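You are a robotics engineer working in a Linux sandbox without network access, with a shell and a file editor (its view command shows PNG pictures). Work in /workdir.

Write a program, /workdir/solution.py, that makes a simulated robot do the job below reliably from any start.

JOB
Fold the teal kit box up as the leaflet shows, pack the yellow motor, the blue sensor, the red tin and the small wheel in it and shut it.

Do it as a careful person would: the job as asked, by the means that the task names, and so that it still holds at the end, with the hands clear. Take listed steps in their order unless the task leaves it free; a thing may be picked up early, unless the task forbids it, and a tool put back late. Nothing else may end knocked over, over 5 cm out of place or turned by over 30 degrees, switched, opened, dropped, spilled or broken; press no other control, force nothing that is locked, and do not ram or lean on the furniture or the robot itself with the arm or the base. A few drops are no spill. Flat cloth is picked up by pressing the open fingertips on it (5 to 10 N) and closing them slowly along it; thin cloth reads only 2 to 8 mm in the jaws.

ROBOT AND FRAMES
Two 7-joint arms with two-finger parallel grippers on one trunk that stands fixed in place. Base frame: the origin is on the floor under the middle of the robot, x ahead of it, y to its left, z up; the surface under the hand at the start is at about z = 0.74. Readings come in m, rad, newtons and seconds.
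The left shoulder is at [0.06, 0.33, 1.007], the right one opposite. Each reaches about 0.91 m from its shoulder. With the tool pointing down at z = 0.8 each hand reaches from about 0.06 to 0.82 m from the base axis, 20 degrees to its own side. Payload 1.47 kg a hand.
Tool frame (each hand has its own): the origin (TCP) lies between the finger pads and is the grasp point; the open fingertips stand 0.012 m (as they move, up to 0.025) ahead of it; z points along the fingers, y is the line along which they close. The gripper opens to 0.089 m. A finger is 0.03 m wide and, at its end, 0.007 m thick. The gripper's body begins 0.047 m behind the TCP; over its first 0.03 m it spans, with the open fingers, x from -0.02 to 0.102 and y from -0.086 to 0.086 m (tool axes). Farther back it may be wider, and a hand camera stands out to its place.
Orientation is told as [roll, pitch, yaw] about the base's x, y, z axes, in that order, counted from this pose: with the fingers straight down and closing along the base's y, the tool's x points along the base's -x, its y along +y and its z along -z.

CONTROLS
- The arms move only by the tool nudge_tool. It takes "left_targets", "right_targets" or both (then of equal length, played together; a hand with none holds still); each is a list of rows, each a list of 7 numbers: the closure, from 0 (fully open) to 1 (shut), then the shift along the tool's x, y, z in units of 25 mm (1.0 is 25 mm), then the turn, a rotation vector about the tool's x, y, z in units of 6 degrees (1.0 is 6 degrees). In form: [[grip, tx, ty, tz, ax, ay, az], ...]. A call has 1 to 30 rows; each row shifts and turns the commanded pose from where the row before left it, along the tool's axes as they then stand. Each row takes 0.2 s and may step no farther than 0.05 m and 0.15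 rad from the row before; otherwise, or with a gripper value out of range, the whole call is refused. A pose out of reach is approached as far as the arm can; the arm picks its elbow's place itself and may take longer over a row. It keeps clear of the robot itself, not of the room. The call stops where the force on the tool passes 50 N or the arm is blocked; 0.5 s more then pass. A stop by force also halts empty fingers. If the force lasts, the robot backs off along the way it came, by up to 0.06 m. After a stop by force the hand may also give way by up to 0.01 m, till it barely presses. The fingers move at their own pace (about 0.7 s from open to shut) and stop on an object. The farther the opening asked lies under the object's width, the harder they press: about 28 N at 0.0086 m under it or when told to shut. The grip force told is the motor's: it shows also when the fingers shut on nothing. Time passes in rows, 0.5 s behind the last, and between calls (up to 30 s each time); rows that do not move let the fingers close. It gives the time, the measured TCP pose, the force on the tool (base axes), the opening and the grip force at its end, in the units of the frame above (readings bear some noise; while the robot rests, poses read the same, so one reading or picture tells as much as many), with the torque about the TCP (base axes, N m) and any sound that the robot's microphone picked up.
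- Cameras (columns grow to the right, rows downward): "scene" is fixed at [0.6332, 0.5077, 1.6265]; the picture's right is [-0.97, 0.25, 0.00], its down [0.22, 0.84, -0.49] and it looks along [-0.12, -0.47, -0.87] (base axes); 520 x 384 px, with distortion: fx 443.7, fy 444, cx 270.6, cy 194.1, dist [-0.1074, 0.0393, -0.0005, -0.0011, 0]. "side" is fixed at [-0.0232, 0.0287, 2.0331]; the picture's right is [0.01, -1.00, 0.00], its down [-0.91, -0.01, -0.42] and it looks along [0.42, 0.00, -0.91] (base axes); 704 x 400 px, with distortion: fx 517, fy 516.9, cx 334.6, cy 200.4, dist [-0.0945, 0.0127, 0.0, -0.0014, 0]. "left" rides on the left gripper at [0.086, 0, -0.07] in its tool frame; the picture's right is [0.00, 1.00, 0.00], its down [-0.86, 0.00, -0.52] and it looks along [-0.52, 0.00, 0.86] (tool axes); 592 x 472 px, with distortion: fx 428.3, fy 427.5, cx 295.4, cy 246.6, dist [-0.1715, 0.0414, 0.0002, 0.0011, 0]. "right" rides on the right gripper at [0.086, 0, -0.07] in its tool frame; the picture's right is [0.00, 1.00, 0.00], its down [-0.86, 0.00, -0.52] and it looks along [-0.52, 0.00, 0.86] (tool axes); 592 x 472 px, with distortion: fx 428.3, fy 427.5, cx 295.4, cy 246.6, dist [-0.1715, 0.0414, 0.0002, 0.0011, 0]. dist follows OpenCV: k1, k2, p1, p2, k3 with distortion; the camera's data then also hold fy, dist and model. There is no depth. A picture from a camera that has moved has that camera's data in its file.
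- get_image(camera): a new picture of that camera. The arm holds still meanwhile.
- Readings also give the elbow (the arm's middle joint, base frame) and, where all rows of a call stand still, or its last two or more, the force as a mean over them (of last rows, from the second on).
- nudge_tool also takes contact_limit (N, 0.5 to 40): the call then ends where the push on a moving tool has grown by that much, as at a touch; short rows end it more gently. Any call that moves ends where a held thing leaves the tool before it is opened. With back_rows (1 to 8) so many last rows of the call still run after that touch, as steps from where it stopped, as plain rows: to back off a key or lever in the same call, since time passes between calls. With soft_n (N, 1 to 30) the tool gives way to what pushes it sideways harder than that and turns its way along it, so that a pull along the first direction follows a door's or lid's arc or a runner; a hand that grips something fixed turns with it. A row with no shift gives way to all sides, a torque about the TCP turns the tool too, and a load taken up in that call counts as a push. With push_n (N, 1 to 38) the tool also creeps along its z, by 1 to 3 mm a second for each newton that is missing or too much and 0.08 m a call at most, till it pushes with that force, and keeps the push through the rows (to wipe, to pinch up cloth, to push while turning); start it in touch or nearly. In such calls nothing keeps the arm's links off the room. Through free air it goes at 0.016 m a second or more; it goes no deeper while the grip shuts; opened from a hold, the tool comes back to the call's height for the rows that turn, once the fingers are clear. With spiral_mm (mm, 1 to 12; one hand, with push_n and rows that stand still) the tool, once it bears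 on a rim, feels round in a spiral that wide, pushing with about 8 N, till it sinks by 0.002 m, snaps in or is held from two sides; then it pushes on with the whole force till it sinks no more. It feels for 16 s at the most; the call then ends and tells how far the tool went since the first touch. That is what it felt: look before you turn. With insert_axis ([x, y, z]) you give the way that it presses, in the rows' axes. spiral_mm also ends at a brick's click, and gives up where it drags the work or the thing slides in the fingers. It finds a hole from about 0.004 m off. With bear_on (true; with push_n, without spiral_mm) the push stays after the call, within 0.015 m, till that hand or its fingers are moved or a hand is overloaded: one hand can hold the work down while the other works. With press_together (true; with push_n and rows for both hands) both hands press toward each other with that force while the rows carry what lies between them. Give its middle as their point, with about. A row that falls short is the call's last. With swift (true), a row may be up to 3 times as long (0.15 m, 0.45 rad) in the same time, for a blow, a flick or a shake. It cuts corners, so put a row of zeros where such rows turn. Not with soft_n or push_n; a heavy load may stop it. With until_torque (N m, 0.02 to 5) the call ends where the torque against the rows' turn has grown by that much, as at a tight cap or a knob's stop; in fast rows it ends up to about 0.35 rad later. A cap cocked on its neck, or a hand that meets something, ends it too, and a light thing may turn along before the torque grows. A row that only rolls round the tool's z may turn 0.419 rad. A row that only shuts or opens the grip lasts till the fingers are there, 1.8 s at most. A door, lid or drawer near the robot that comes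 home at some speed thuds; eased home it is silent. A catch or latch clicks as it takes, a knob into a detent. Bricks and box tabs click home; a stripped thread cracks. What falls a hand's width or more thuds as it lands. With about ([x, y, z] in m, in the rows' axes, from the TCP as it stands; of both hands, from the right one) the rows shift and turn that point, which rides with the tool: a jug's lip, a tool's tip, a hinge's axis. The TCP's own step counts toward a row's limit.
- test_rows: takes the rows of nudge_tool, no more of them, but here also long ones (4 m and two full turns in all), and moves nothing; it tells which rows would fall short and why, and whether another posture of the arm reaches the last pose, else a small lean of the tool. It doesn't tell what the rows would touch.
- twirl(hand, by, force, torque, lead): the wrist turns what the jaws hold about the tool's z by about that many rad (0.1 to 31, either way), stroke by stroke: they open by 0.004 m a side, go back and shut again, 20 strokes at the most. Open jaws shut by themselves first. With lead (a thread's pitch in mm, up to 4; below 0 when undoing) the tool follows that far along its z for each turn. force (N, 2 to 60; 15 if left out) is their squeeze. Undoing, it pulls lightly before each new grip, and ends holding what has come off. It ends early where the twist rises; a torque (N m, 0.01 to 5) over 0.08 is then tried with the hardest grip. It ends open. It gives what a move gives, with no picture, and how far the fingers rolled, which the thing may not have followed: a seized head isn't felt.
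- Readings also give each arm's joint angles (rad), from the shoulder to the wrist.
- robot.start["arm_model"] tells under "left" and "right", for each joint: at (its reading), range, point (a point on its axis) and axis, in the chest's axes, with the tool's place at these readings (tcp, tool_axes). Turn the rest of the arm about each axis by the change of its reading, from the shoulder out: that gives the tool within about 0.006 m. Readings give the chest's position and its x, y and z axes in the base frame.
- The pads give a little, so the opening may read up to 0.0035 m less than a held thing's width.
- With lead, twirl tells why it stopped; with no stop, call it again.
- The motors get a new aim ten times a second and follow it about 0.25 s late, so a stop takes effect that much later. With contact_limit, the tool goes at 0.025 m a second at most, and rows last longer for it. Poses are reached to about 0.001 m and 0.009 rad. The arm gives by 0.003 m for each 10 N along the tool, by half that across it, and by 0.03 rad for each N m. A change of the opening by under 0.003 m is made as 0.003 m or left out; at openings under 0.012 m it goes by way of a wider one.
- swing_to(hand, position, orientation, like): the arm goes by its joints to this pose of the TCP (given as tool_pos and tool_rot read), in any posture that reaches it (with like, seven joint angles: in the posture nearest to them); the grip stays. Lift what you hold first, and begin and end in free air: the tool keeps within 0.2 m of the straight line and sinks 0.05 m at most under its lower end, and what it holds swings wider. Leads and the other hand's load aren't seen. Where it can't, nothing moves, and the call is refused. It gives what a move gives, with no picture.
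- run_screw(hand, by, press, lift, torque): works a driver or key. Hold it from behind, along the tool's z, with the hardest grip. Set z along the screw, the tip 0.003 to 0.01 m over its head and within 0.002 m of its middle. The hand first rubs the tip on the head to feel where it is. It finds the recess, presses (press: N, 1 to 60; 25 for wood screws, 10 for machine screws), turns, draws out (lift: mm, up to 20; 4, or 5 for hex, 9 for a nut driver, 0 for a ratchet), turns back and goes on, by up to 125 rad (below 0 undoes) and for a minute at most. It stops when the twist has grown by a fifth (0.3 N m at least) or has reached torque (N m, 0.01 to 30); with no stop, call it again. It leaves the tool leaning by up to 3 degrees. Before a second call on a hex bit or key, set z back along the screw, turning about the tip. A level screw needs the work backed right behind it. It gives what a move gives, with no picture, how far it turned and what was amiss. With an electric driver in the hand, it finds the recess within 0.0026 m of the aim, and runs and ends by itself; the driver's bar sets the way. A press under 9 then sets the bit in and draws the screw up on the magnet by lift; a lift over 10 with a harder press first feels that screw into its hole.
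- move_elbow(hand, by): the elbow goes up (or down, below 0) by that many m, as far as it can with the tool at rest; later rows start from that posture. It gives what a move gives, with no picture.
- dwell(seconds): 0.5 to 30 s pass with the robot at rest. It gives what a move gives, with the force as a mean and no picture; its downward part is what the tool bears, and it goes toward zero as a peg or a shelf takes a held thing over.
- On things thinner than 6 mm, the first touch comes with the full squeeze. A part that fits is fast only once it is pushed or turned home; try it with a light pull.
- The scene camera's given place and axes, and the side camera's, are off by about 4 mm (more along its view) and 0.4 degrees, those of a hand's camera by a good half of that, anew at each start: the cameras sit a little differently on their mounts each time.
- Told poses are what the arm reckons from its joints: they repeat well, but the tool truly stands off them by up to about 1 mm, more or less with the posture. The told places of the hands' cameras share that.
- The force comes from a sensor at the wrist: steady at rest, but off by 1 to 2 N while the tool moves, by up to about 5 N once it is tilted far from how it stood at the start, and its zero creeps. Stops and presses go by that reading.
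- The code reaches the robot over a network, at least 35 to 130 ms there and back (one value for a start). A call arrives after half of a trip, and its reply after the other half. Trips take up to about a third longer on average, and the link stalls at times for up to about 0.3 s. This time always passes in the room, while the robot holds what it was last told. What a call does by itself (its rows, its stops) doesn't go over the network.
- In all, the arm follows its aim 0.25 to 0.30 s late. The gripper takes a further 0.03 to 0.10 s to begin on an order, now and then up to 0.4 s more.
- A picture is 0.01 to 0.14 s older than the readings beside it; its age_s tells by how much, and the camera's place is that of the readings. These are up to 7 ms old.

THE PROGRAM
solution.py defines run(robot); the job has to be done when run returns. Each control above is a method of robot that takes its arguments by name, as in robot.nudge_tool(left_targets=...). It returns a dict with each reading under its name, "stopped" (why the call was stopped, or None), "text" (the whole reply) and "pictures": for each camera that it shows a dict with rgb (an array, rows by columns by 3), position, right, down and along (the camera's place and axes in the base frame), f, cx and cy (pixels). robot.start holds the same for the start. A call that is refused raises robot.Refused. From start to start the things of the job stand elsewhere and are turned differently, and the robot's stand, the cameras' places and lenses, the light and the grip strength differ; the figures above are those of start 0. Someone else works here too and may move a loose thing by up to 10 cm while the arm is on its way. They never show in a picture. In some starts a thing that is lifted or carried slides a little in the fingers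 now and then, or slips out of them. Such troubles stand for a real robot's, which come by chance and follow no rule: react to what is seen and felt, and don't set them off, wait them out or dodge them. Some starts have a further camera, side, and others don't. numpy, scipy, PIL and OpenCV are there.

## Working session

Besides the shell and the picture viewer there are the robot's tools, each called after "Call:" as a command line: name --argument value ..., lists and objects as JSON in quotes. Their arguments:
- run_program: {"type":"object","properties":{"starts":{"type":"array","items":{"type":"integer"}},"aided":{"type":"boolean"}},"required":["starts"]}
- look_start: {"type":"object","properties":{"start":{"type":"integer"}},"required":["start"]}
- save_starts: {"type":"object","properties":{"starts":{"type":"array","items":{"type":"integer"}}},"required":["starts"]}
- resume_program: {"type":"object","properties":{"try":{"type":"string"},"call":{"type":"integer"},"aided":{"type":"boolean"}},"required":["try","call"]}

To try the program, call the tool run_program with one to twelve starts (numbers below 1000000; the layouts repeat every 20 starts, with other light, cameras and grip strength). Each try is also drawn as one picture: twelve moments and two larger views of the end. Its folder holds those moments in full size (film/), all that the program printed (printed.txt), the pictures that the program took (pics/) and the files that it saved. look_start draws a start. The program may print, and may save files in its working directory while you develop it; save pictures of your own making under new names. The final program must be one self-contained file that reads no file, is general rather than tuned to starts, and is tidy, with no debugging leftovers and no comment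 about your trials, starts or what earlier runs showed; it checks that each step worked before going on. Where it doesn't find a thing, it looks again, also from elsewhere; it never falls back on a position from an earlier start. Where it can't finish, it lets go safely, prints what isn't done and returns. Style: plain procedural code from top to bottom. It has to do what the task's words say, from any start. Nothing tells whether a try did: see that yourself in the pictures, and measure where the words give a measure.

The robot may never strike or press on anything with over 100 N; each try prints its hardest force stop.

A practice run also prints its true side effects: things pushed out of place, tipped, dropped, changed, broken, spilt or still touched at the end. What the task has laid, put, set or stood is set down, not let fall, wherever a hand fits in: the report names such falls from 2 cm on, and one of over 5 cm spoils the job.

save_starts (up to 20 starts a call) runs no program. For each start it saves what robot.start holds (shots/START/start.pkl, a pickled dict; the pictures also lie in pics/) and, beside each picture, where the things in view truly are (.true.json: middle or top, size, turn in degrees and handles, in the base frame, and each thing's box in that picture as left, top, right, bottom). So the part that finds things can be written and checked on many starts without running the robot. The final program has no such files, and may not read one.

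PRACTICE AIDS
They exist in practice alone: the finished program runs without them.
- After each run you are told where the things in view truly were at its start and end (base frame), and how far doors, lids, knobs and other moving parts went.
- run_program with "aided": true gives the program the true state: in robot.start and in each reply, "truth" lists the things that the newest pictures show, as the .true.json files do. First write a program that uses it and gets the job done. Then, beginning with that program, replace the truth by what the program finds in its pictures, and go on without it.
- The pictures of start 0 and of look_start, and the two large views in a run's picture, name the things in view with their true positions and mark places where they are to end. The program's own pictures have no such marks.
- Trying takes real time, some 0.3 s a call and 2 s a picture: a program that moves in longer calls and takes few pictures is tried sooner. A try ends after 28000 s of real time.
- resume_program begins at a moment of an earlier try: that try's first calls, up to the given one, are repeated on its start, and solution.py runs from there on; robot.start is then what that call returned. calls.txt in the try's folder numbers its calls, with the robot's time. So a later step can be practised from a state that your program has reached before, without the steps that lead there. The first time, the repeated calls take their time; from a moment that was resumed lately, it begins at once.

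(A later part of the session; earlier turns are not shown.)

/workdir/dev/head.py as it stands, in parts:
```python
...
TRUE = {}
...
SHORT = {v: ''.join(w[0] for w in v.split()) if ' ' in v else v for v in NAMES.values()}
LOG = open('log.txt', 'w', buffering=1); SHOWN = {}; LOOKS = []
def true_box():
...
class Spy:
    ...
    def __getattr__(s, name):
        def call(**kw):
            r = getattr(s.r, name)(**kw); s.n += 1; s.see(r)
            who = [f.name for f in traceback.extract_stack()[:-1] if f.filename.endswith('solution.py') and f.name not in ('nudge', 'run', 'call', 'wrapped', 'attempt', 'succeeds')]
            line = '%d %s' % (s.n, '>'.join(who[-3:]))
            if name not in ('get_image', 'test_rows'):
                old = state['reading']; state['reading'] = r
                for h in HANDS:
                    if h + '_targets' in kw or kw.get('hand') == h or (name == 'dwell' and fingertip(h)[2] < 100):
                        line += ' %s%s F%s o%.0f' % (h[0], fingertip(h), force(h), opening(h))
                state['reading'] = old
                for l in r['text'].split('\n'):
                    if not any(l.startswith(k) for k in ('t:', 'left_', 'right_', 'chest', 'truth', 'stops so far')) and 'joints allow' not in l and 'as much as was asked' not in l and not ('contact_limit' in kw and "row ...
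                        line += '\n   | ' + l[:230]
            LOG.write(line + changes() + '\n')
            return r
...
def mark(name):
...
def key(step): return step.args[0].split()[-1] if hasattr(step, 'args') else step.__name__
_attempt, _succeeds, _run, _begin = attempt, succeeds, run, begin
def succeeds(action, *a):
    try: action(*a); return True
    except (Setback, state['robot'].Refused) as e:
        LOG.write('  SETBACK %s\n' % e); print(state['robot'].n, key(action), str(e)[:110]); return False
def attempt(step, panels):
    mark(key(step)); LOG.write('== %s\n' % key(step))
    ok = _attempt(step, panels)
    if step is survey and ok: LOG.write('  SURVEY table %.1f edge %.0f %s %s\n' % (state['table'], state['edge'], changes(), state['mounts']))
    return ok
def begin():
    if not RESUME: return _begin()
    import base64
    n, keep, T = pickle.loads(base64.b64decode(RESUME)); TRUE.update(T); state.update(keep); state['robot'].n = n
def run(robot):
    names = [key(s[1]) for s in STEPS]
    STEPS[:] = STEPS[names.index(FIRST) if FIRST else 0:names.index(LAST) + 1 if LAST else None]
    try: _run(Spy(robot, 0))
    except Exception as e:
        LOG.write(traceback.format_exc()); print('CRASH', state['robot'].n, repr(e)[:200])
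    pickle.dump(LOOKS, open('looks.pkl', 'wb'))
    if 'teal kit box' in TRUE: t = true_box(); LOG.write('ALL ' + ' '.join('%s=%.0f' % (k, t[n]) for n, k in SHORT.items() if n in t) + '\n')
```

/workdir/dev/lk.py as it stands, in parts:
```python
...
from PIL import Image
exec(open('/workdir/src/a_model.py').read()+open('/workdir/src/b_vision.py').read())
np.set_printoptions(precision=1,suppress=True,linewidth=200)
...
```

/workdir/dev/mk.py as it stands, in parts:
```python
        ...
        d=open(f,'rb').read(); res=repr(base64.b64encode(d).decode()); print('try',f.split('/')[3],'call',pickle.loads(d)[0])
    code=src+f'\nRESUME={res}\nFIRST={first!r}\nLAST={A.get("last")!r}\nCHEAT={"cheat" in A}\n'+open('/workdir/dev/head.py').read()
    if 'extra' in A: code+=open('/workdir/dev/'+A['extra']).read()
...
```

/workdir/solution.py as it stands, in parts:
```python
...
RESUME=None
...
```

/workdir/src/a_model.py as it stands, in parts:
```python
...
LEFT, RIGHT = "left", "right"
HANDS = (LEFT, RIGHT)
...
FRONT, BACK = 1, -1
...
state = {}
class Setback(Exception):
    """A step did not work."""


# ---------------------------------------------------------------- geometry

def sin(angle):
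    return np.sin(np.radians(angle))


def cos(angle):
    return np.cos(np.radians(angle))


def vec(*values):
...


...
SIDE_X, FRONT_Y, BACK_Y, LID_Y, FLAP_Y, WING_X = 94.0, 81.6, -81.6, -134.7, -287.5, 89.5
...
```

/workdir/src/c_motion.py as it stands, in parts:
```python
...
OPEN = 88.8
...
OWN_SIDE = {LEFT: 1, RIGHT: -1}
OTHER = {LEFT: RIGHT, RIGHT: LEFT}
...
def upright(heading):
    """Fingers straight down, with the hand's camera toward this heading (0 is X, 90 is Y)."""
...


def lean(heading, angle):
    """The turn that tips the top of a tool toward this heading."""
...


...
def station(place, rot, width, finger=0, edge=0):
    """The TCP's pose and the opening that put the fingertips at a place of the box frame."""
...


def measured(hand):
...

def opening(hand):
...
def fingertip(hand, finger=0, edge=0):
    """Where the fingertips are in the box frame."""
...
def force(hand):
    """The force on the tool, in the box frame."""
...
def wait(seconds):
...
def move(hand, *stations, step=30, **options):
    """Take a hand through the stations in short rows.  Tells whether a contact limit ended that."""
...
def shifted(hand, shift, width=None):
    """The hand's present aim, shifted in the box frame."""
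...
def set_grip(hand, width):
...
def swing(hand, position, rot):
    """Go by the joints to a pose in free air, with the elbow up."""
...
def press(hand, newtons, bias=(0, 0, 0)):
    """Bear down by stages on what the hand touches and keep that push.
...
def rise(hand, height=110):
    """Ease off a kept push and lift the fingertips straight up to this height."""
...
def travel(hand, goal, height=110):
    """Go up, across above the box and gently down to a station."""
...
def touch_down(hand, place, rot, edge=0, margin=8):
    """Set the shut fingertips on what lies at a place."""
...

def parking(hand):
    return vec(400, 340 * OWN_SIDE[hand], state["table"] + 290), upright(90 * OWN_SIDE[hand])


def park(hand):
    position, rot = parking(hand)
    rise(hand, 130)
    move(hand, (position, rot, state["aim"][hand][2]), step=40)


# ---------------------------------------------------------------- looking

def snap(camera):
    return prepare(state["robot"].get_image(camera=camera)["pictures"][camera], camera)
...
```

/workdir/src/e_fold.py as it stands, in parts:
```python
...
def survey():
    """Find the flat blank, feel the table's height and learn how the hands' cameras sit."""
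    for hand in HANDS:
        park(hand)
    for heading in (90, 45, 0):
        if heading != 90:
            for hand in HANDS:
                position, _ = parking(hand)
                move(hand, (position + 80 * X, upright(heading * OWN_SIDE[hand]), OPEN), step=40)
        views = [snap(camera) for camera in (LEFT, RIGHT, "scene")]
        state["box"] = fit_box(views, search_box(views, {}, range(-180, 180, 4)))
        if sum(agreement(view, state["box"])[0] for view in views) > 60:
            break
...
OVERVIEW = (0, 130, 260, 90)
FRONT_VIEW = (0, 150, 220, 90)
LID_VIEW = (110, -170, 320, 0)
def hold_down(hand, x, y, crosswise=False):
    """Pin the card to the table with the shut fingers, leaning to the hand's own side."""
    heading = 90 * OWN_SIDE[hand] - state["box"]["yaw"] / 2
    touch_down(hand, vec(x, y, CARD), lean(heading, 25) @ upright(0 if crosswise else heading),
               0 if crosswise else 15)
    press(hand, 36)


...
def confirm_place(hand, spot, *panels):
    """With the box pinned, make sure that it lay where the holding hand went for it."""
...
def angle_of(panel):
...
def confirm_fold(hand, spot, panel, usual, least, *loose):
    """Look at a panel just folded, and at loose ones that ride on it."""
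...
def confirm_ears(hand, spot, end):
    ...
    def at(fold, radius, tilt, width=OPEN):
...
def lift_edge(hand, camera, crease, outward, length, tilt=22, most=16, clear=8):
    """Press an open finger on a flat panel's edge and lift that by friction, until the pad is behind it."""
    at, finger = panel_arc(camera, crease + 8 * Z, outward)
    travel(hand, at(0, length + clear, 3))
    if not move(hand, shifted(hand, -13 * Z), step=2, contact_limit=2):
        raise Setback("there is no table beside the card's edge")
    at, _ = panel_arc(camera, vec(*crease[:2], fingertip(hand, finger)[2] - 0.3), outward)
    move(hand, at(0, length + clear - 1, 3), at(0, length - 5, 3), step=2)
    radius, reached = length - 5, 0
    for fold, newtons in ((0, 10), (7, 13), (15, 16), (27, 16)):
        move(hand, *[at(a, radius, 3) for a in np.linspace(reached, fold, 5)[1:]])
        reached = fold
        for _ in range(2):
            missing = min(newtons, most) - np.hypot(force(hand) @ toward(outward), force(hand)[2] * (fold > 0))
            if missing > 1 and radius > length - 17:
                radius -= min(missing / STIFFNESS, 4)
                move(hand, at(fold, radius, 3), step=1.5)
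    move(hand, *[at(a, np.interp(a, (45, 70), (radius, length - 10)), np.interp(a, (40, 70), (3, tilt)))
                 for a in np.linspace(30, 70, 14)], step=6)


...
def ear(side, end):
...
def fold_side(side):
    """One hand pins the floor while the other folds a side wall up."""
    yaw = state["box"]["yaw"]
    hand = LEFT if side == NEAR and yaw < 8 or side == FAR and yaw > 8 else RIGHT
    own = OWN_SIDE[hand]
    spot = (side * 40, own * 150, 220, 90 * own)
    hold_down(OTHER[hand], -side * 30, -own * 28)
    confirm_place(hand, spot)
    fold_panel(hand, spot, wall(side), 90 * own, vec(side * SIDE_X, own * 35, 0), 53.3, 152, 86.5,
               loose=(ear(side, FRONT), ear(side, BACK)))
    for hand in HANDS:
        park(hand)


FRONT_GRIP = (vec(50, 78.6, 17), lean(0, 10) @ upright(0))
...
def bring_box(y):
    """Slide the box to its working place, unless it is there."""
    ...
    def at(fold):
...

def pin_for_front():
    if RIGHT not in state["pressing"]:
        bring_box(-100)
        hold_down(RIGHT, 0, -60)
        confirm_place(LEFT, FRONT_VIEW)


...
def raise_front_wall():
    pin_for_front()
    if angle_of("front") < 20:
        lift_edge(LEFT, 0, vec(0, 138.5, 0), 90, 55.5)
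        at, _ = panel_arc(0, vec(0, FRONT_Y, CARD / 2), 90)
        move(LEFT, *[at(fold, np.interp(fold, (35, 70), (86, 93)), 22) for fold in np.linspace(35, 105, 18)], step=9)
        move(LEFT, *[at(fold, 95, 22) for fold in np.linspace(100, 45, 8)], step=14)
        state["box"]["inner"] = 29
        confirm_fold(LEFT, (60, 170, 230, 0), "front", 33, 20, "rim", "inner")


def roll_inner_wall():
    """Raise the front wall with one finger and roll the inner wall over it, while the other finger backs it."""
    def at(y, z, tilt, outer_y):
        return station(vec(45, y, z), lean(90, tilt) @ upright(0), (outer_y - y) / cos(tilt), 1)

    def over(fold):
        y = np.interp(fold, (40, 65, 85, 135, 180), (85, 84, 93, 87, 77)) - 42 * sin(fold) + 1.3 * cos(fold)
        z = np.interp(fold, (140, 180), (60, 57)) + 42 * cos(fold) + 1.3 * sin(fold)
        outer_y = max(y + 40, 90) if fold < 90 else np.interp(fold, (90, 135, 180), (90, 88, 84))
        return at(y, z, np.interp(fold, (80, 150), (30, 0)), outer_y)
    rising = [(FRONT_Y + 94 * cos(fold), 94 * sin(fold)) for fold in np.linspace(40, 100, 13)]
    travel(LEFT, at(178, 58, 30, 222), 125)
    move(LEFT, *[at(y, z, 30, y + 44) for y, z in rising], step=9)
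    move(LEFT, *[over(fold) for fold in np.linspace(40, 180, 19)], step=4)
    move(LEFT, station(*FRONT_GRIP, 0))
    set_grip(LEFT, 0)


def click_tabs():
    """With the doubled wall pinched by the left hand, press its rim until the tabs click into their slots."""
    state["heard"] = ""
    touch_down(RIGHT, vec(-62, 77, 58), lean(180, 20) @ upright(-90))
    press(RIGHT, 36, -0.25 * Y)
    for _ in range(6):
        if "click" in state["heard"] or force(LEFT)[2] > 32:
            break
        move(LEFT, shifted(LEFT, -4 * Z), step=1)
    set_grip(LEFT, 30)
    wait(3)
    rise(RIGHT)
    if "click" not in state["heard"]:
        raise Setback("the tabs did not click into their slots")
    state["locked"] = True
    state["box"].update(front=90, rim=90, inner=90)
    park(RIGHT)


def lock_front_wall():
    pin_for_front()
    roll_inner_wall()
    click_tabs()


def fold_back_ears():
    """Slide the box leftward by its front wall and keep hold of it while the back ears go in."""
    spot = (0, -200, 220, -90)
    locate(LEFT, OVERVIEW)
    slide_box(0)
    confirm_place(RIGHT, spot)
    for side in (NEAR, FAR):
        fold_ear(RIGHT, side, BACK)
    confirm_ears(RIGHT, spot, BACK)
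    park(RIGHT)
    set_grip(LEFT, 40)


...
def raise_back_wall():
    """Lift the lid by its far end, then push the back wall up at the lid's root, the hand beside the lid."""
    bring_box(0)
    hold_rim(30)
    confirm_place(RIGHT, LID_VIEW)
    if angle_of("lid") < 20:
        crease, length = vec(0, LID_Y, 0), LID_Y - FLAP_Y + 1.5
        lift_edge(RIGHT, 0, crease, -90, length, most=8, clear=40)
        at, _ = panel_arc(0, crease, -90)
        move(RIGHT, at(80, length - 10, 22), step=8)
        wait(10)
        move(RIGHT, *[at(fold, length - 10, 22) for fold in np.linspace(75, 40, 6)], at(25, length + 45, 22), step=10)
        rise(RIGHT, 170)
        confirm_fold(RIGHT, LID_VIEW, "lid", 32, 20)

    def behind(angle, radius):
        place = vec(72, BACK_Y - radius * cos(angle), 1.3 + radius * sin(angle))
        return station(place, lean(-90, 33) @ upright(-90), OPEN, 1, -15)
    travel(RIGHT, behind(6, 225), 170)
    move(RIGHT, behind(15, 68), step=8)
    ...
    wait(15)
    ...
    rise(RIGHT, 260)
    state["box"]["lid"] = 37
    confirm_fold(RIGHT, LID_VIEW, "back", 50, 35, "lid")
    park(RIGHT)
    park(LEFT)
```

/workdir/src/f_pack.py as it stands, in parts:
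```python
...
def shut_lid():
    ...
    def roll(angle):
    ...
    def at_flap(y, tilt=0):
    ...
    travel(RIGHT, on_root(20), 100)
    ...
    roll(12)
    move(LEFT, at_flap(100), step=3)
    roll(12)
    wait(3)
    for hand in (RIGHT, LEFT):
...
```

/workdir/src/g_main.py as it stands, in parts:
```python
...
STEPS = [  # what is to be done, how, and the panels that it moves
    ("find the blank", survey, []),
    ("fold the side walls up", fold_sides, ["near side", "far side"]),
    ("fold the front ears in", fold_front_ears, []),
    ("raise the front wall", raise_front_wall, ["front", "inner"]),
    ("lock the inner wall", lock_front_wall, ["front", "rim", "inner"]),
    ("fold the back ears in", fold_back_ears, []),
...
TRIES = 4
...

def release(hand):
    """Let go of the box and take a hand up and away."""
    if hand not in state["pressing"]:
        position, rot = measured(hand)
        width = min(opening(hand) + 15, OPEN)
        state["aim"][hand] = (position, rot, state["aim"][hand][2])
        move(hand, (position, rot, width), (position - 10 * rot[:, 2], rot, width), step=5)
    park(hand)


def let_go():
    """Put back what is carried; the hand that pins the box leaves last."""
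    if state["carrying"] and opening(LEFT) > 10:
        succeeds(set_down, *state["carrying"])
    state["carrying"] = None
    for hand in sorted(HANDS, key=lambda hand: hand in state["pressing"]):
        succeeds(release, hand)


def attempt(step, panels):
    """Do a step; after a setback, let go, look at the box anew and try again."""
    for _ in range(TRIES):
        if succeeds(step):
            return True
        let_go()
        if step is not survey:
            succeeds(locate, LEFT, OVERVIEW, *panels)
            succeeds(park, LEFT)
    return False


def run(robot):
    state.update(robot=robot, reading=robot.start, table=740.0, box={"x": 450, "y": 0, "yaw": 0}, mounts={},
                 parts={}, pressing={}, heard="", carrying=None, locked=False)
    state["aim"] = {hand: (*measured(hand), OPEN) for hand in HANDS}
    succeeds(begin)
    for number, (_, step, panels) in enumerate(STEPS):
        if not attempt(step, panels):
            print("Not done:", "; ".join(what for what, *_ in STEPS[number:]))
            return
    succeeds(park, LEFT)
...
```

View /workdir/runs/048_start14/film.png

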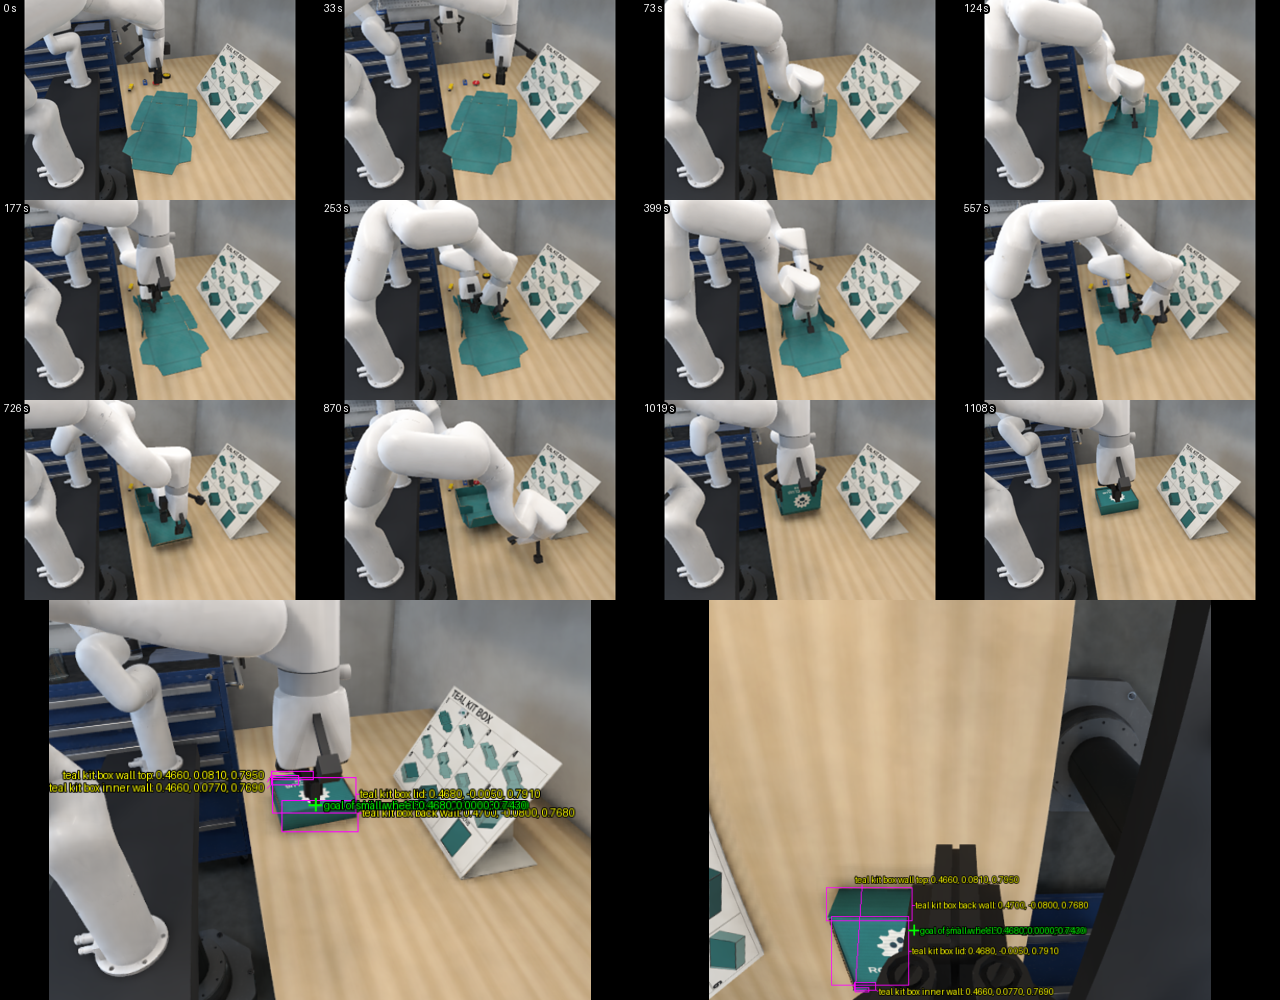

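```bash
cd /workdir && L=runs/048_start13/log.txt; sed -n '/^165 /,/SETBACK/p' $L | cut -c1-330; echo; sed -n '/== lock_front_wall/,/SETBACK/p' $L | cut -c1-200; for s in 5 9 14; do echo; sed -n '/== lock_front_wall/,/== fold_back/p' runs/048_start$s/log.txt | grep -v "rise>\|park>\|travel>" | cut -c1-200 | sed 's/lock_front_wall>//' | head -14; done
```

```text
165 fold_ear>travel>move l[-136.1   85.    13.7] F[ 0.2  0.  -0.2] o0 d(0,-0,0.1)
166 fold_front_ears>fold_ear>move l[-63.6  47.8  14.1] F[ 0.5  0.7 -0.1] o0 d(0,-0,0.1) ns=86 nfe=157
167 fold_front_ears>fold_ear>wait l[-63.8  47.6  14.1] F[ 0.4  0.4 -0.1] o0 r[  0.1 -46.8   8.2] F[-2.7  2.5 39.8] o0 d(0,-0,0.1)
168 fold_front_ears>fold_ear>move l[-66.8 112.3  13.3] F[-0.1  0.2 -0.2] o0 d(0,-0,0.1) nfe=90
169 travel>rise>move l[-66.7 111.7  85.5] F[-0.3  0.4 -0.4] o0 d(0,-0,0.1)
170 fold_ear>travel>move l[138.2  84.8  84.7] F[ 0.2  0.2 -0.2] o0 d(0,-0,0.1)
171 fold_ear>travel>move l[137.2  85.7  13.1] F[0.1 0.5 0. ] o0 d(0,-0,0.1)
172 fold_front_ears>fold_ear>move l[64.9 48.  13.3] F[-0.4  1.  -0.4] o0 d(0,-1,0.1) fs=83 ffe=157
173 fold_front_ears>fold_ear>wait l[64.8 48.  13.4] F[-0.4  0.6 -0.3] o0 r[  0.3 -47.    8.2] F[-2.4  2.2 39.6] o0 d(0,-1,0.1)
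174 fold_front_ears>fold_ear>move l[ 68.5 111.9  13.7] F[-0.5  0.3 -0.2] o0 d(0,-1,0.1) ffe=89
175 travel>rise>move l[ 68.1 111.9  85.1] F[-0.3  0.6  0. ] o0 d(0,-1,0.1)
176 square_side>travel>move l[-82.7  45.1  85.1] F[ 0.3  0.3 -0.1] o89 d(0,-1,0.1)
177 square_side>travel>move l[-83.5  46.6  77.9] F[ 0.2  0.3 -0.3] o89
   | left hand out of reach, approached as far as the arm can: row 2 (row 2: joint 1, 7 at its end (1 is at the shoulder); short by 0.011 m and 0.0 rad) d(0,-1,0.1)
  SETBACK the left hand did not reach its place

== lock_front_wall
327 roll_inner_wall>travel>move l[ 44.3 199.4 125. ] F[-0.2  0.8  0. ] o50 d(-1,-0,0.1)
328 roll_inner_wall>travel>move l[ 44.7 199.9  45.1] F[-0.3  0.6  0.1] o50 d(-1,0,-0.0)
329 lock_front_wall>roll_inner_wall>move l[44.8 87.9 79.8] F[-0.6  1.7  0.9] o50 d(-1,0,-0.0) front=86 rim=5 inner=37
330 lock_front_wall>roll_inner_wall>move l[45.  73.9 23. ] F[ 0.1 -6.  11.4] o19 d(-1,0,-0.0) ffe=90 nfe=90 front=91 rim=23 inner=136
331 lock_front_wall>roll_inner_wall>move l[45.  77.5 21.3] F[-8.   2.7 11.2] o12 d(-1,0,-0.0) rim=47 inner=127
332 roll_inner_wall>set_grip>move l[45.  77.9 20.9] F[-7.9  3.2 10.7] o11 d(-1,0,-0.0) rim=51 inner=124
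333 travel>rise>push r[ -1.7 -43.4   8.9] F[ 1.1 -0.8  2. ] o0 d(0,0,-0.7) rim=58 inner=122
334 travel>rise>move r[ -2.3 -43.4 109. ] F[-0.3 -0.2 -0.3] o0 d(2,-1,-0.5)
335 touch_down>travel>move r[-62.3  76.8 109.8] F[ 0.4 -0.7  0.1] o0 d(2,-1,-0.5) rim=59
336 touch_down>travel>move r[-62.1  77.3  67.5] F[ 0.  -0.6  0.2] o0 d(2,-1,-0.5) inner=120
337 click_tabs>touch_down>move r[-62.2  77.6  60.2] F[ 0.  -0.6  1.4] o0 d(2,-0,-0.2)
338 click_tabs>press>push r[-62.2  77.8  58.6] F[ 0.2  0.8 16.4] o0 d(2,-1,-0.2)
339 click_tabs>press>push r[-62.3  77.5  58.5] F[ 3.   7.4 26.2] o0 d(2,-1,-0.3)
340 click_tabs>press>push r[-62.5  77.   58.3] F[ 3.9  7.  36.1] o0 d(2,-1,-0.2) rim=62 inner=118
341 lock_front_wall>click_tabs>move l[47.6 78.6 19.8] F[-0.3  1.3  0. ] o9
   | stopped in row 2 (right hand): the force on the tool passed its limit at 60 N (the readings are from after the stop); the commanded pose is now the measured one d(2,-0,-0.3) rim=68 inner=112
  SETBACK the left hand was stopped: stopped in row 2 (right hand): the force on the tool passed its limit at 60 N (the readings are from after the stop); the commanded pose is now the measured one

== lock_front_wall
179 roll_inner_wall>move l[44.3 88.2 79.3] F[ 0.5  1.6 -0.6] o51 d(0,1,0.0) front=84 rim=5 inner=41
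180 roll_inner_wall>move l[43.6 76.4 20.6] F[-2.3 -1.4 11.9] o16 d(0,1,0.0) front=91 rim=35 inner=132
181 roll_inner_wall>move l[43.6 79.5 18.5] F[-7.1  5.   9.7] o9 d(0,1,0.0) rim=57 inner=123
182 roll_inner_wall>set_grip>move l[43.6 79.5 18.4] F[-6.9  4.9  9.4] o9 d(0,1,0.0)
187 click_tabs>touch_down>move r[-61.2  77.7  59.6] F[-0.3 -0.   2. ] o0 d(5,1,0.0)
188 click_tabs>press>push r[-61.4  77.6  58.4] F[ 1.1  2.2 15.2] o0 d(5,1,0.0)
189 click_tabs>press>push r[-61.3  77.6  58.1] F[-0.   0.8 32.9] o0 d(5,1,0.0) rim=60
190 click_tabs>press>push r[-61.4  77.7  57.9] F[ 1.2  1.2 42.4] o0 d(5,1,0.0) inner=119
191 click_tabs>move l[48.7 78.6 17.9] F[-0.1  4.   7.7] o9 d(5,1,0.0) rim=62
192 click_tabs>move l[48.7 78.7 17.5] F[-2.6  7.6 16.4] o9 d(5,0,-0.1) ffe=90 rim=67 inner=113
193 click_tabs>move l[48.7 78.3 15.4] F[-4.5  8.9 21.5] o10
   | heard: click, click d(5,0,-0.3) rim=86 inner=94
194 click_tabs>set_grip>move l[49.2 78.  15.3] F[ 0.4  0.6 -0.5] o30 d(5,0,-0.3) rim=92 inner=89

== lock_front_wall
173 roll_inner_wall>move l[44.7 88.  80.5] F[0.5 0.7 0.3] o50 d(2,0,0.3) front=84 rim=4 inner=40
174 roll_inner_wall>move l[44.5 75.4 24.3] F[-4.4 -1.4 15.5] o19 d(2,0,0.3) nfe=90 front=91 rim=24 inner=136
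175 roll_inner_wall>move l[44.8 77.  22.9] F[-9.4  2.6 14.9] o14 d(2,0,0.3) rim=40 inner=130
176 roll_inner_wall>set_grip>move l[44.9 77.9 21.9] F[-8.9  3.1 12.4] o12 d(2,0,0.3) rim=46 inner=127
181 click_tabs>touch_down>move r[-62.4  77.5  60.2] F[ 0.3 -0.5  0.8] o0 d(5,-0,-0.2)
182 click_tabs>press>push r[-62.5  77.8  58.6] F[ 0.5  1.  16.7] o0 d(5,-0,-0.2)
183 click_tabs>press>push r[-62.4  78.2  58.2] F[-2.9 -2.5 35.7] o0 d(5,0,-0.2) rim=61 inner=119
184 click_tabs>press>push r[-62.1  78.1  57.5] F[-4.5 -4.3 47. ] o0 d(5,0,-0.4) TILT1 rim=69 inner=111
185 click_tabs>move l[49.6 78.6 19.4] F[-1.4  3.6  7.2] o9 d(5,0,-0.5) rim=70 inner=110
186 click_tabs>move l[49.8 78.5 17.8] F[-2.9  5.4 11.7] o10
   | heard: click, click d(5,-0,-0.7) TILT1 rim=87 inner=93
187 click_tabs>set_grip>move l[49.9 78.6 18.5] F[ 0.5 -0.2 -0.3] o30 d(5,-0,-0.7) TILT1 rim=93 inner=88
188 click_tabs>wait l[49.9 78.6 18.4] F[ 0.5 -0.1 -0.3] o30 r[-62.   78.6  55.1] F[-0.9 -1.  42.5] o0 d(5,0,-0.7) TILT1

== lock_front_wall
168 roll_inner_wall>move l[45.3 87.7 79.6] F[-0.2  1.3  0.3] o51 d(-1,0,-0.2) front=85 rim=5 inner=40
169 roll_inner_wall>move l[45.5 74.4 23.1] F[-2.6 -3.6 12.7] o18 d(-0,0,-0.2) front=91 rim=28 inner=134
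170 roll_inner_wall>move l[45.8 78.8 20. ] F[-8.6  2.5 10.6] o9 d(-0,0,-0.3) rim=56 inner=123
171 roll_inner_wall>set_grip>move l[45.9 78.8 19.8] F[-8.5  3.2 10.7] o9 d(-0,0,-0.3) rim=58
176 click_tabs>touch_down>move r[-62.3  77.8  60. ] F[-0.5  1.   1.2] o0 d(4,-0,-0.2)
177 click_tabs>press>push r[-62.3  77.3  58.7] F[ 2.   4.5 13.1] o0 d(4,-1,-0.0)
178 click_tabs>press>push r[-62.5  77.2  58.4] F[ 1.1  6.5 27.4] o0 d(4,-1,-0.0) inner=119
179 click_tabs>press>push r[-62.9  77.   58.3] F[ 3.8  8.6 36.9] o0 d(4,-1,-0.0) rim=61
180 click_tabs>move l[49.8 77.9 19.7] F[-4.8  2.7  7. ] o9 d(4,-1,-0.0) inner=118
181 click_tabs>move l[49.9 77.7 19.2] F[-8.2  5.5 14.2] o9 d(4,-1,-0.0) rim=66 inner=114
182 click_tabs>move l[50.  77.6 19. ] F[-10.6   6.1  19.4] o9 d(4,-1,-0.0) rim=68 inner=112
183 click_tabs>move l[50.1 77.3 16.8] F[-12.2   7.3  23.4] o10
   | heard: click, click d(4,-1,-0.0) rim=87 inner=93
```

```bash
cd /workdir && L=runs/048_start13/log.txt; sed -n '/^359 /,/^381 /p' $L | grep -v "rise>\|park>" | cut -c1-170 | sed 's/lock_front_wall>//'; grep -E "^2[5-7] " $L | cut -c1-120; head -c 700 runs/048_start13/calls.txt; python3 - <<'EOF'
import pickle,numpy as np
s=pickle.load(open('/workdir/shots/0/start.pkl','rb'))
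for h in ('left','right'): print(h,[np.round(j['range'],2).tolist() for j in s['arm_model'][h]['joints']] if 'joints' in s['arm_model'][h] else s['arm_model'][h].keys())
import glob
for r in ('048_start13','048_start5','048_start14'):
  for m in ('survey','fold_sides','fold_front_ears','raise_front_wall','lock_front_wall','fold_back_ears','motor','shut_lid'):
    for f in glob.glob(f'/workdir/runs/{r}/mark_{m}.pkl'):
        k=pickle.load(open(f,'rb'))[1]['reading']; print(r[4:],m,np.round(k['left_joint angles'],1),np.round(k['right_joint angles'],1))
EOF
```

```text
359 roll_inner_wall>travel>move l[ 45.  198.8 125.5] F[-0.3  0.3  0.3] o50 d(-1,0,0.1)
360 roll_inner_wall>travel>move l[ 44.8 200.4  46. ] F[-0.5  0.3  0.2] o50 d(-1,0,0.1)
361 roll_inner_wall>move l[45.3 87.4 80.5] F[-0.2  0.5  0.2] o50 d(-1,0,-0.0)
362 roll_inner_wall>move l[46.7 69.6 28.3] F[ 0.9 -9.3 16.2] o33 d(-1,0,-0.0) ffe=98 rim=37 inner=84
363 roll_inner_wall>move l[43.4 70.1 25. ] F[-9.  -5.8 11.9] o34 d(-1,0,-0.0) ffe=94 nfe=89
364 roll_inner_wall>set_grip>move l[44.  70.3 24.7] F[-8.8 -5.3 12. ] o34 d(-1,0,-0.0)
367 touch_down>travel>move r[-62.9  77.4 110. ] F[ 0.4 -0.5  0.1] o0 d(3,7,-1.3)
368 touch_down>travel>move r[-62.2  77.   67.6] F[ 0.2 -0.5  0.2] o0 d(3,8,-1.7)
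369 click_tabs>touch_down>move r[-62.2  77.5  58. ] F[-0.  -0.4  1.6] o0 d(3,8,-1.7)
370 click_tabs>press>push r[-62.1  77.4  56.6] F[ 0.6  0.3 17.5] o0 d(3,8,-1.7)
371 click_tabs>press>push r[-62.   77.4  57.2] F[ 0.1 -0.6  4.1] o0 d(3,9,-1.3) ffe=94 nfe=92 rim=32 inner=90
372 click_tabs>press>push r[-62.3  77.1  55.9] F[-5.6 -2.5 45.5] o0 d(4,9,-1.3) ffe=97 nfe=95 front=54 rim=28 inner=94
373 click_tabs>move l[49.7 74.8 21.1] F[-2.5  1.   6.8] o34 d(4,9,-1.3) ffe=100 nfe=98
374 click_tabs>move l[50.  74.3 20.9] F[-4.3  2.9 14.4] o34 d(4,9,-1.3) ffe=102 nfe=100
375 click_tabs>move l[50.3 73.7 20.5] F[-6.9  6.1 22.2] o34 d(4,9,-1.3) ffe=104 nfe=102
376 click_tabs>move l[50.9 73.  20.4] F[-7.8  6.2 28.3] o34 d(4,9,-1.3) front=55
377 click_tabs>move l[51.3 72.6 20.1] F[-9.6  9.5 34.8] o33 d(4,9,-1.3) ffe=106
378 click_tabs>set_grip>move l[51.6 72.9 22.4] F[ 1.3 -1.1  4.5] o35 d(4,9,-1.5) ffe=103 front=57 rim=26 inner=95
379 click_tabs>wait l[51.7 72.8 22.6] F[ 1.4 -1.3  4.6] o35 r[-61.1  75.1  55.3] F[-4.4 -6.4 46.6] o0 d(4,9,-1.7)
25 hold_down>press>push r[ 32.3 -15.3   8.4] F[-0.7 -0.2 16.9] o0 d(-0,0,-0.2)
26 hold_down>press>push r[ 32.  -15.2   8.1] F[-2.1  0.4 29.7] o0 d(-0,0,-0.2)
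27 hold_down>press>push r[ 32.1 -15.2   8. ] F[-2.6  0.8 40.9] o0 d(-0,0,-0.2)
1 2.2 s swing_to
2 7.3 s swing_to
3 8.1 s nudge_tool
4 8.9 s nudge_tool
5 9.0 s get_image
6 9.2 s get_image
7 9.3 s get_image
8 12.8 s nudge_tool
9 16.2 s nudge_tool
10 20.6 s nudge_tool
11 22.7 s nudge_tool
12 25.2 s nudge_tool
13 25.3 s get_image
14 28.9 s nudge_tool
15 29.0 s get_image
16 32.2 s nudge_tool
17 34.5 s nudge_tool
18 34.5 s get_image
19 38.2 s nudge_tool
20 38.3 s get_image
21 41.6 s nudge_tool
22 44.9 s nudge_tool
23 49.3 s nudge_tool
24 51.4 s nudge_tool
25 53.2 s nudge_tool
26 55.2 s nudge_tool
27 57.0 s nudge_tool
28 59.8 s nudge_tool
29 59.9 s get_image
30 61.7 s nudge_tool
31 66.3 s nudge_tool
32 68.2 s nudge_tool
33 70.2 s nudge_tool
34 71.7 s nudge_tool
35 72.7 s nudgleft dict_keys(['at', 'range', 'point', 'axis', 'slides', 'tcp', 'tool_axes'])
right dict_keys(['at', 'range', 'point', 'axis', 'slides', 'tcp', 'tool_axes'])
start13 survey [-0.  -0.5  0.   2.3  0.   1.3  1.5] [-0.1 -0.5  0.   2.3  0.   1.3  1.5]
start13 fold_sides [-0.2 -0.5  0.1  2.3  0.1  1.3  1.5] [-0.2 -0.5  0.1  2.3  0.1  1.3  1.5]
start13 fold_front_ears [ 1.3 -0.9 -0.9  2.2 -0.7  1.6  2.2] [-0.1 -0.5  0.1  2.3  0.   1.3  1.5]
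start13 raise_front_wall [ 2.1 -0.2 -1.4  2.1 -0.2  1.1  2.4] [0.1 0.2 0.2 2.6 1.  0.4 1. ]
start13 lock_front_wall [ 2.4 -0.6 -1.6  1.9 -0.6  1.3  1. ] [0.1 0.2 0.2 2.6 1.  0.4 1. ]
start5 survey [-0.  -0.5  0.   2.3  0.   1.3  1.5] [-0.  -0.5  0.   2.3  0.   1.3  1.5]
start5 fold_sides [-0.2 -0.5  0.2  2.3  0.1  1.3  1.5] [-0.1 -0.5  0.1  2.3  0.   1.3  1.5]
start5 fold_front_ears [ 2.4  0.6 -2.6  2.3  0.3  1.4  1.3] [-0.2 -0.5  0.1  2.3  0.1  1.3  1.5]
start5 raise_front_wall [ 1.5 -0.2 -0.7  2.2 -0.2  1.1  2.4] [0.2 0.  0.2 2.7 1.2 0.4 0.9]
start5 lock_front_wall [ 1.3 -0.1 -0.7  2.1 -0.   1.1  0.6] [0.2 0.  0.2 2.7 1.1 0.4 0.9]
start5 fold_back_ears [ 3.  -0.8 -2.1  1.9 -0.7  1.   1.2] [-0.2 -0.5  0.1  2.3  0.1  1.3  1.5]
start5 motor [ 1.2 -0.9 -0.9  2.3 -0.6  1.6  2.2] [-0.2 -0.5  0.2  2.3  0.1  1.3  1.5]
start5 shut_lid [ 2.2 -0.7 -1.2  2.2 -0.6  1.2  2.8] [-0.2 -0.5  0.2  2.3  0.1  1.3  1.5]
start14 survey [-0.  -0.5 -0.   2.3 -0.   1.3  1.5] [-0.  -0.5  0.   2.3  0.   1.3  1.5]
start14 fold_sides [-0.2 -0.5  0.2  2.3  0.1  1.3  1.5] [-0.  -0.5  0.   2.3  0.   1.3  1.5]
start14 fold_front_ears [ 0.  -0.5 -0.   2.3 -0.   1.3  1.6] [-0.  -0.5 -0.   2.3 -0.   1.3  1.5]
start14 raise_front_wall [ 0.3  0.1  0.3  1.9 -0.   1.1  2.2] [0.2 0.3 0.1 2.4 0.9 0.5 1. ]
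start14 lock_front_wall [ 0.   0.2  0.6  1.7 -0.1  1.2  0.6] [0.2 0.3 0.1 2.4 0.9 0.5 1.1]
start14 fold_back_ears [ 0.5  0.7  0.2  1.6 -0.   1.   0.6] [ 0.6 -0.6 -0.5  2.3 -0.2  1.3  1.8]
start14 motor [ 0.  -0.5 -0.   2.3 -0.   1.3  1.6] [-0.2 -0.5  0.1  2.3  0.1  1.3  1.5]
start14 shut_lid [ 0.5  0.1  0.1  2.  -0.   1.1  2.2] [-0.2 -0.5  0.1  2.3  0.1  1.3  1.5]
```

```bash
cd /workdir && python3 - <<'EOF'
s=open('src/c_motion.py').read()
a=s.index("def parking(hand):"); b=s.index("# ---------------------------------------------------------------- looking")
s=s[:a]+'''def parking(hand):
    return vec(400, 340 * OWN_SIDE[hand], state["table"] + 290), upright(90 * OWN_SIDE[hand])


def park(hand):
    """Take a hand up and aside, and let its arm take its usual posture again."""
    position, rot = parking(hand)
    rise(hand, 130)
    move(hand, (position, rot, state["aim"][hand][2]), step=40)
    succeeds(swing, hand, position, rot)


'''+s[b:]
open('src/c_motion.py','w').write(s)

s=open('src/a_model.py').read()
s=s.replace('''    """A step did not work."""
''','''    """A step did not work."""


def succeeds(action, *arguments):
    try:
        action(*arguments)
        return True
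    except (Setback, state["robot"].Refused) as trouble:
        print(trouble)
        return False
''')
open('src/a_model.py','w').write(s)

s=open('src/e_fold.py').read()
s=s.replace('''    """Find the flat blank, feel the table's height and learn how the hands' cameras sit."""
    for hand in HANDS:
        park(hand)
''','''    """Find the flat blank, feel the table's height and learn how the hands' cameras sit."""
    for hand in HANDS:
        swing(hand, *parking(hand))
''')
s=s.replace("    press(hand, 36)\n","    press(hand, 34)\n")
s=s.replace('''np.interp(a, (45, 70), (radius, length - 10)), np.interp(a, (40, 70), (3, tilt)))''','''np.interp(a, (40, 70), (radius, length - 10)), np.interp(a, (27, 43), (3, tilt)))''')
s=s.replace('''def pin_for_front():
    if RIGHT not in state["pressing"]:
        bring_box(-100)
        hold_down(RIGHT, 0, -60)
        confirm_place(LEFT, FRONT_VIEW)
''','''def pin_for_front():
    bring_box(-100)
    hold_down(RIGHT, 0, -60)
    confirm_place(LEFT, FRONT_VIEW)
''')
s=s.replace('''    pin_for_front()
    if angle_of("front") < 20:
        lift_edge''','''    if angle_of("front") < 20:
        pin_for_front()
        lift_edge''')
s=s.replace('''    rising = [(FRONT_Y + 94 * cos(fold), 94 * sin(fold)) for fold in np.linspace(40, 100, 13)]
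    travel(LEFT, at(178, 58, 30, 222), 125)
    move(LEFT, *[at(y, z, 30, y + 44) for y, z in rising], step=9)
    move(LEFT, *[over(fold) for fold in np.linspace(40, 180, 19)], step=4)
''','''    if state["rolled"]:
        travel(LEFT, at(95, 76, 30, 147), 125)
        move(LEFT, at(34, 76, 30, 86), step=5)
    else:
        rising = [(FRONT_Y + 94 * cos(fold), 94 * sin(fold)) for fold in np.linspace(40, 100, 13)]
        travel(LEFT, at(178, 58, 30, 222), 125)
        move(LEFT, *[at(y, z, 30, y + 44) for y, z in rising], step=9)
        move(LEFT, *[over(fold) for fold in np.linspace(40, 79, 6)], step=4)
    state["rolled"] = True
    state["box"].update(front=50, rim=35, inner=74)  # where it springs back to if it is let go
    move(LEFT, *[over(fold) for fold in np.linspace(86, 180, 13)], step=4)
''')
a=s.index("def click_tabs("); b=s.index("def fold_back_ears(")
s=s[:a]+'''def press_tabs(newtons):
    """Both hands bear on the doubled wall: the left that pinches it, and the right on its rim."""
    move(LEFT, station(*FRONT_GRIP, 0))
    touch_down(RIGHT, vec(-62, 77, 58), lean(180, 20) @ upright(-90))
    press(RIGHT, newtons, -0.25 * Y)
    for _ in range(7):
        if "click" in state["heard"] or force(LEFT)[2] > 33:
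            break
        move(LEFT, shifted(LEFT, -4 * Z), step=1)


def lock_front_wall():
    pin_for_front()
    roll_inner_wall()
    state["heard"] = ""
    for newtons in (32, 36, 30, 38):
        succeeds(press_tabs, newtons)
        if "click" in state["heard"]:
            break
    else:
        raise Setback("the tabs did not click into their slots")
    state["locked"] = True
    state["box"].update(front=90, rim=90, inner=90)
    set_grip(LEFT, 30)
    wait(3)


'''+s[b:]
s=s.replace('''    confirm_ears(RIGHT, spot, BACK)
    park(RIGHT)
    set_grip(LEFT, 40)
''','''    confirm_ears(RIGHT, spot, BACK)
''')
s=s.replace('''    confirm_fold(RIGHT, LID_VIEW, "back", 50, 35, "lid")
    park(RIGHT)
    park(LEFT)
''','''    confirm_fold(RIGHT, LID_VIEW, "back", 50, 35, "lid")
''')
s=s.replace('''def lock_front_wall():
    pin_for_front()
''','''def lock_front_wall():
    if state["locked"]:
        return
    pin_for_front()
''')
s=s.replace('''               loose=(ear(side, FRONT), ear(side, BACK)))
    for hand in HANDS:
        park(hand)
''','''               loose=(ear(side, FRONT), ear(side, BACK)))
    park(hand)
    park(OTHER[hand])
''')
open('src/e_fold.py','w').write(s)

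s=open('src/f_pack.py').read()
s=s.replace('''    move(LEFT, at_flap(100), step=3)
    roll(12)
''','''    move(LEFT, at_flap(100), step=3)
    roll(9.5)
''')
open('src/f_pack.py','w').write(s)

s=open('src/g_main.py').read()
a=s.index("def succeeds(")
s=s[:a].replace('["front", "rim", "inner"]','["front"]')+'''def release(hand):
    """Let go of the box and take a hand up and away."""
    position, rot = measured(hand)
    if np.linalg.norm(position - parking(hand)[0]) < 10:
        return
    if hand not in state["pressing"] and fingertip(hand)[2] < 100:
        width = min(opening(hand) + 25, OPEN)
        state["aim"][hand] = (position, rot, state["aim"][hand][2])
        move(hand, (position, rot, width), (position - 10 * rot[:, 2], rot, width), step=5)
    park(hand)


def let_go():
    """Put back what is carried and clear both hands; the one that pins the box leaves last."""
    if state["carrying"] and opening(LEFT) > 10:
        succeeds(set_down, *state["carrying"])
    state["carrying"] = None
    for hand in sorted(HANDS, key=lambda hand: hand in state["pressing"]):
        succeeds(release, hand)


def attempt(step, panels):
    """Do a step and clear the hands.  After a setback, look at the box anew and try again."""
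    for _ in range(TRIES):
        done = succeeds(step)
        let_go()
        if done:
            return True
        if step is not survey:
            succeeds(locate, LEFT, OVERVIEW, *panels)
            let_go()
    return False


def run(robot):
    state.update(robot=robot, reading=robot.start, table=740.0, box={"x": 450, "y": 0, "yaw": 0}, mounts={},
                 parts={}, pressing={}, heard="", carrying=None, rolled=False, locked=False)
    state["aim"] = {hand: (*measured(hand), OPEN) for hand in HANDS}
    for number, (_, step, panels) in enumerate(STEPS):
        if not attempt(step, panels):
            print("Not done:", "; ".join(what for what, *_ in STEPS[number:]))
            return
    print("The box is folded, packed and shut.")
'''
open('src/g_main.py','w').write(s)

s=open('dev/head.py').read()
s=s.replace("_attempt, _succeeds, _run, _begin = attempt, succeeds, run, begin","_attempt, _run = attempt, run")
s=s.replace('''def attempt(step, panels):
    mark(''','''def attempt(step, panels):
    if RESUME and not SHOWN.get('resumed'):
        import base64
        SHOWN['resumed'] = 1; n, keep, T = pickle.loads(base64.b64decode(RESUME)); TRUE.update(T); state.update(keep); state['robot'].n = n
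    mark(''')
a=s.index("def begin():"); b=s.index("def run(robot):"); s=s[:a]+s[b:]
s=s.replace('''    ok = _attempt(step, panels)
''','''    ok = _attempt(step, panels)
    LOG.write('  JOINTS max|j| %s\\n' % {h: JMAX.pop(h, np.zeros(7))[[0, 1, 2, 3, 5, 6]] for h in HANDS})
    if step is shut_lid and ok and TRUE:
        state['robot'].get_image(camera='scene'); wait(30); state['robot'].get_image(camera='scene'); wait(1)
''')
s=s.replace("SHOWN = {}; LOOKS = []","SHOWN = {}; LOOKS = []; JMAX = {}")
s=s.replace("                old = state['reading']; state['reading'] = r\n","                old = state['reading']; state['reading'] = r\n                for h in HANDS: JMAX[h] = np.maximum(JMAX.get(h, 0), np.abs(r[h + '_joint angles']))\n")
open('dev/head.py','w').write(s)
EOF
python3 dev/mk.py; python3 -c "
import pickle,numpy as np
s=pickle.load(open('/workdir/shots/0/start.pkl','rb')); print(np.round(s['arm_model']['left']['range'],2).tolist())"; grep -h ALL runs/048*/log.txt; sed -n '/== motor/,/== sensor/p' runs/048_start9/log.txt | cut -c1-150;  sed -n '/== wheel/,$p' runs/048_start9/log.txt | grep -E "set_down|shut_lid>|LOCATE" | cut -c1-170
```

```text
[[-3.05, 3.05], [-2.02, 2.06], [-3.05, 3.05], [-0.05, 3.16], [-3.05, 3.05], [-1.66, 3.11], [-3.05, 3.05]]
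ALL fs=91 ns=91 ffe=94 nfe=94 fbe=-24 nbe=-30 front=44 rim=36 inner=74 back=-0 lid=0 flap=0 fw=0 nw=0
ALL fs=91 ns=90 ffe=90 nfe=90 fbe=90 nbe=90 front=90 rim=87 inner=92 back=88 lid=95 flap=85 fw=93 nw=92
ALL fs=90 ns=91 ffe=90 nfe=90 fbe=90 nbe=90 front=90 rim=88 inner=92 back=88 lid=94 flap=85 fw=95 nw=92
ALL fs=91 ns=91 ffe=90 nfe=90 fbe=90 nbe=90 front=90 rim=88 inner=91 back=88 lid=95 flap=85 fw=94 nw=94
== motor
353 seek_part>look>move l[ 30.1 280.  280. ] F[ 0.2 -0.3 -0.4] o88 d(-0,-0,0.8)
354 seek_part>look>snap d(-0,-0,0.8)
355 seek_part>look>move l[-65.5 244.5 129.7] F[ 0.3 -0.5 -0.4] o88 d(-0,-1,0.6)
356 seek_part>look>snap d(-0,-1,0.6)
357 pack>travel>move l[-66.3 253.5  71.9] F[-0.  -0.6 -0.2] o44 d(-0,-1,0.6)
358 pack>travel>move l[-66.6 253.6   3.8] F[-0.1 -0.2 -0.2] o44 d(-0,-1,0.6)
359 pack>move l[-66.4 253.5   3.8] F[ 0.1 -0.3 -0.3] o32 d(-0,-1,0.6)
360 pack>set_grip>move l[-66.5 253.5   3.4] F[-0.  -0.6 -0.2] o22 d(-0,-1,0.6)
361 travel>rise>move l[-65.9 253.2  72.4] F[ 0.1 -0.5 -0.5] o22 d(-0,-1,0.6) motor[-66.7 253.9  78.8] y-69 t0
362 set_down>travel>move l[-38.3 -31.9  70.2] F[-0.  -0.5 -0.5] o22 d(-0,-0,1.0) motor[-37.9 -30.8  76.8] y-89 t0
363 pack>set_down>move l[-38.5 -31.6   6.4] F[ 0.3 -0.7  0.4] o22 d(-0,-0,1.0) motor[-38.9 -30.8  12.8] y-89 t0
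364 set_down>set_grip>move l[-38.6 -31.5   7.9] F[ 0.3 -0.4 -0.2] o44 d(-0,-0,1.0)
365 set_down>rise>move l[-38.6 -30.8 109.5] F[-0.  -0.4 -0.2] o44 d(-0,-1,0.8)
366 look>rise>move l[-38.6 -31.2 130.1] F[-0.1 -0.3 -0.3] o44 d(-0,-1,0.8)
367 locate>look>move l[  0.8  50.1 200.1] F[ 0.3 -0.2 -0.5] o88 d(-0,-1,0.8)
368 locate>look>snap d(-0,-1,0.8)
  LOCATE 368 135/0.002 err(0.4,0.1,-0.5) 
== sensor
404 set_down>travel>move l[23.6 28.5 74.1] F[ 0.2 -0.4 -0.8] o54 d(-1,0,0.5) wheel[23.2 28.6 77.8] y-113 t0
405 pack>set_down>move l[24.4 28.3  8. ] F[ 0.2 -0.4 -0.2] o54 d(-1,0,0.5) wheel[24.2 28.6 11.8] y-113 t0
406 set_down>set_grip>move l[24.4 28.3 10.7] F[-0.  -0.6 -0.4] o66 d(-1,0,0.5)
407 set_down>rise>move l[ 23.7  29.  110. ] F[ 0.2 -0.5 -0.5] o66 d(-1,-0,0.4)
  LOCATE 410 131/0.003 err(0.5,0.0,-0.5) 
  LOCATE 418 149/0.002 err(0.3,0.5,-0.4) back 48/48 lid 38/37
419 shut_lid>move r[  -0.1 -259.9  270.3] F[0.4 0.2 0.2] o0 d(-0,-1,0.3)
420 shut_lid>travel>move r[  -0.9 -129.6   99.5] F[ 0.1 -0.5 -0.3] o0 d(0,-0,0.5) back=52
421 shut_lid>travel>move r[  -0.9 -129.5   23.4] F[ 0.1 -0.2  0. ] o0 d(0,-0,0.5) back=49
422 shut_lid>move r[ -0.4 -80.4  58.6] F[ 0.2 -2.6  0.7] o0 d(0,-0,0.5) nbe=90 back=90 lid=50
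423 shut_lid>press>push r[ -0.1 -79.4  57.3] F[ 1.1 -1.4  7.1] o0 d(0,-0,0.5) lid=54
424 shut_lid>press>push r[ -0.3 -79.6  56.8] F[-0.1 -1.8 15. ] o0 d(0,-0,0.5)
425 shut_lid>press>push r[ -0.3 -79.6  56.6] F[-0.5 -2.5 19.7] o0 d(0,-0,0.5)
426 shut_lid>rise>push l[ 0.4 90.3 51.5] F[ 1.5 -0.6  2.4] o0 d(0,-0,0.5)
427 shut_lid>rise>move l[ 0.3 90.  65.3] F[ 0.4 -1.  -0.3] o0 d(0,-0,0.5)
428 shut_lid>move l[  0.8 129.6  63.3] F[ 0.1 -0.9 -0.3] o0 d(0,-0,0.5)
429 shut_lid>roll>move r[  0.1 -79.8  55.6] F[-0.7 -5.3 19.3] o0 d(0,0,0.5) lid=68
430 shut_lid>move l[-0.3 85.  62.5] F[ 0.7  2.3 -0.4] o0 d(0,1,0.5) lid=64 flap=102
431 shut_lid>roll>move r[  0.2 -78.9  56.2] F[-1.  -7.3 21.2] o0 d(0,1,0.5) lid=75
432 shut_lid>move l[ -0.3 114.5  63.5] F[-0.  -0.5 -0.1] o0 d(0,2,0.5) lid=78 flap=97
433 shut_lid>roll>move r[  0.3 -77.6  55. ] F[ 1.4 -5.1 20.2] o0 d(0,2,0.5) rim=89 inner=91 lid=92 flap=88
434 shut_lid>wait l[ -0.4 114.4  63.5] F[-0.1 -0.5 -0.2] o0 r[  0.4 -76.8  55. ] F[ 0.3 -3.8 20.2] o0 d(0,3,0.5) motor[-39.  -27.2  11.8] y-89 t0 sensor[-36.3  39.8  11.8
437 shut_lid>park>move r[  26.8 -342.1  264.9] F[ 0.1  0.4 -1.2] o0 d(0,3,0.5)
439 shut_lid>park>move l[ 45.2 337.9 265.1] F[-0.1 -0.6 -0.4] o0 d(0,3,0.5)
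  LOCATE 441 95/0.014 err(0.1,-3.0,-0.2) lid 92/95
```

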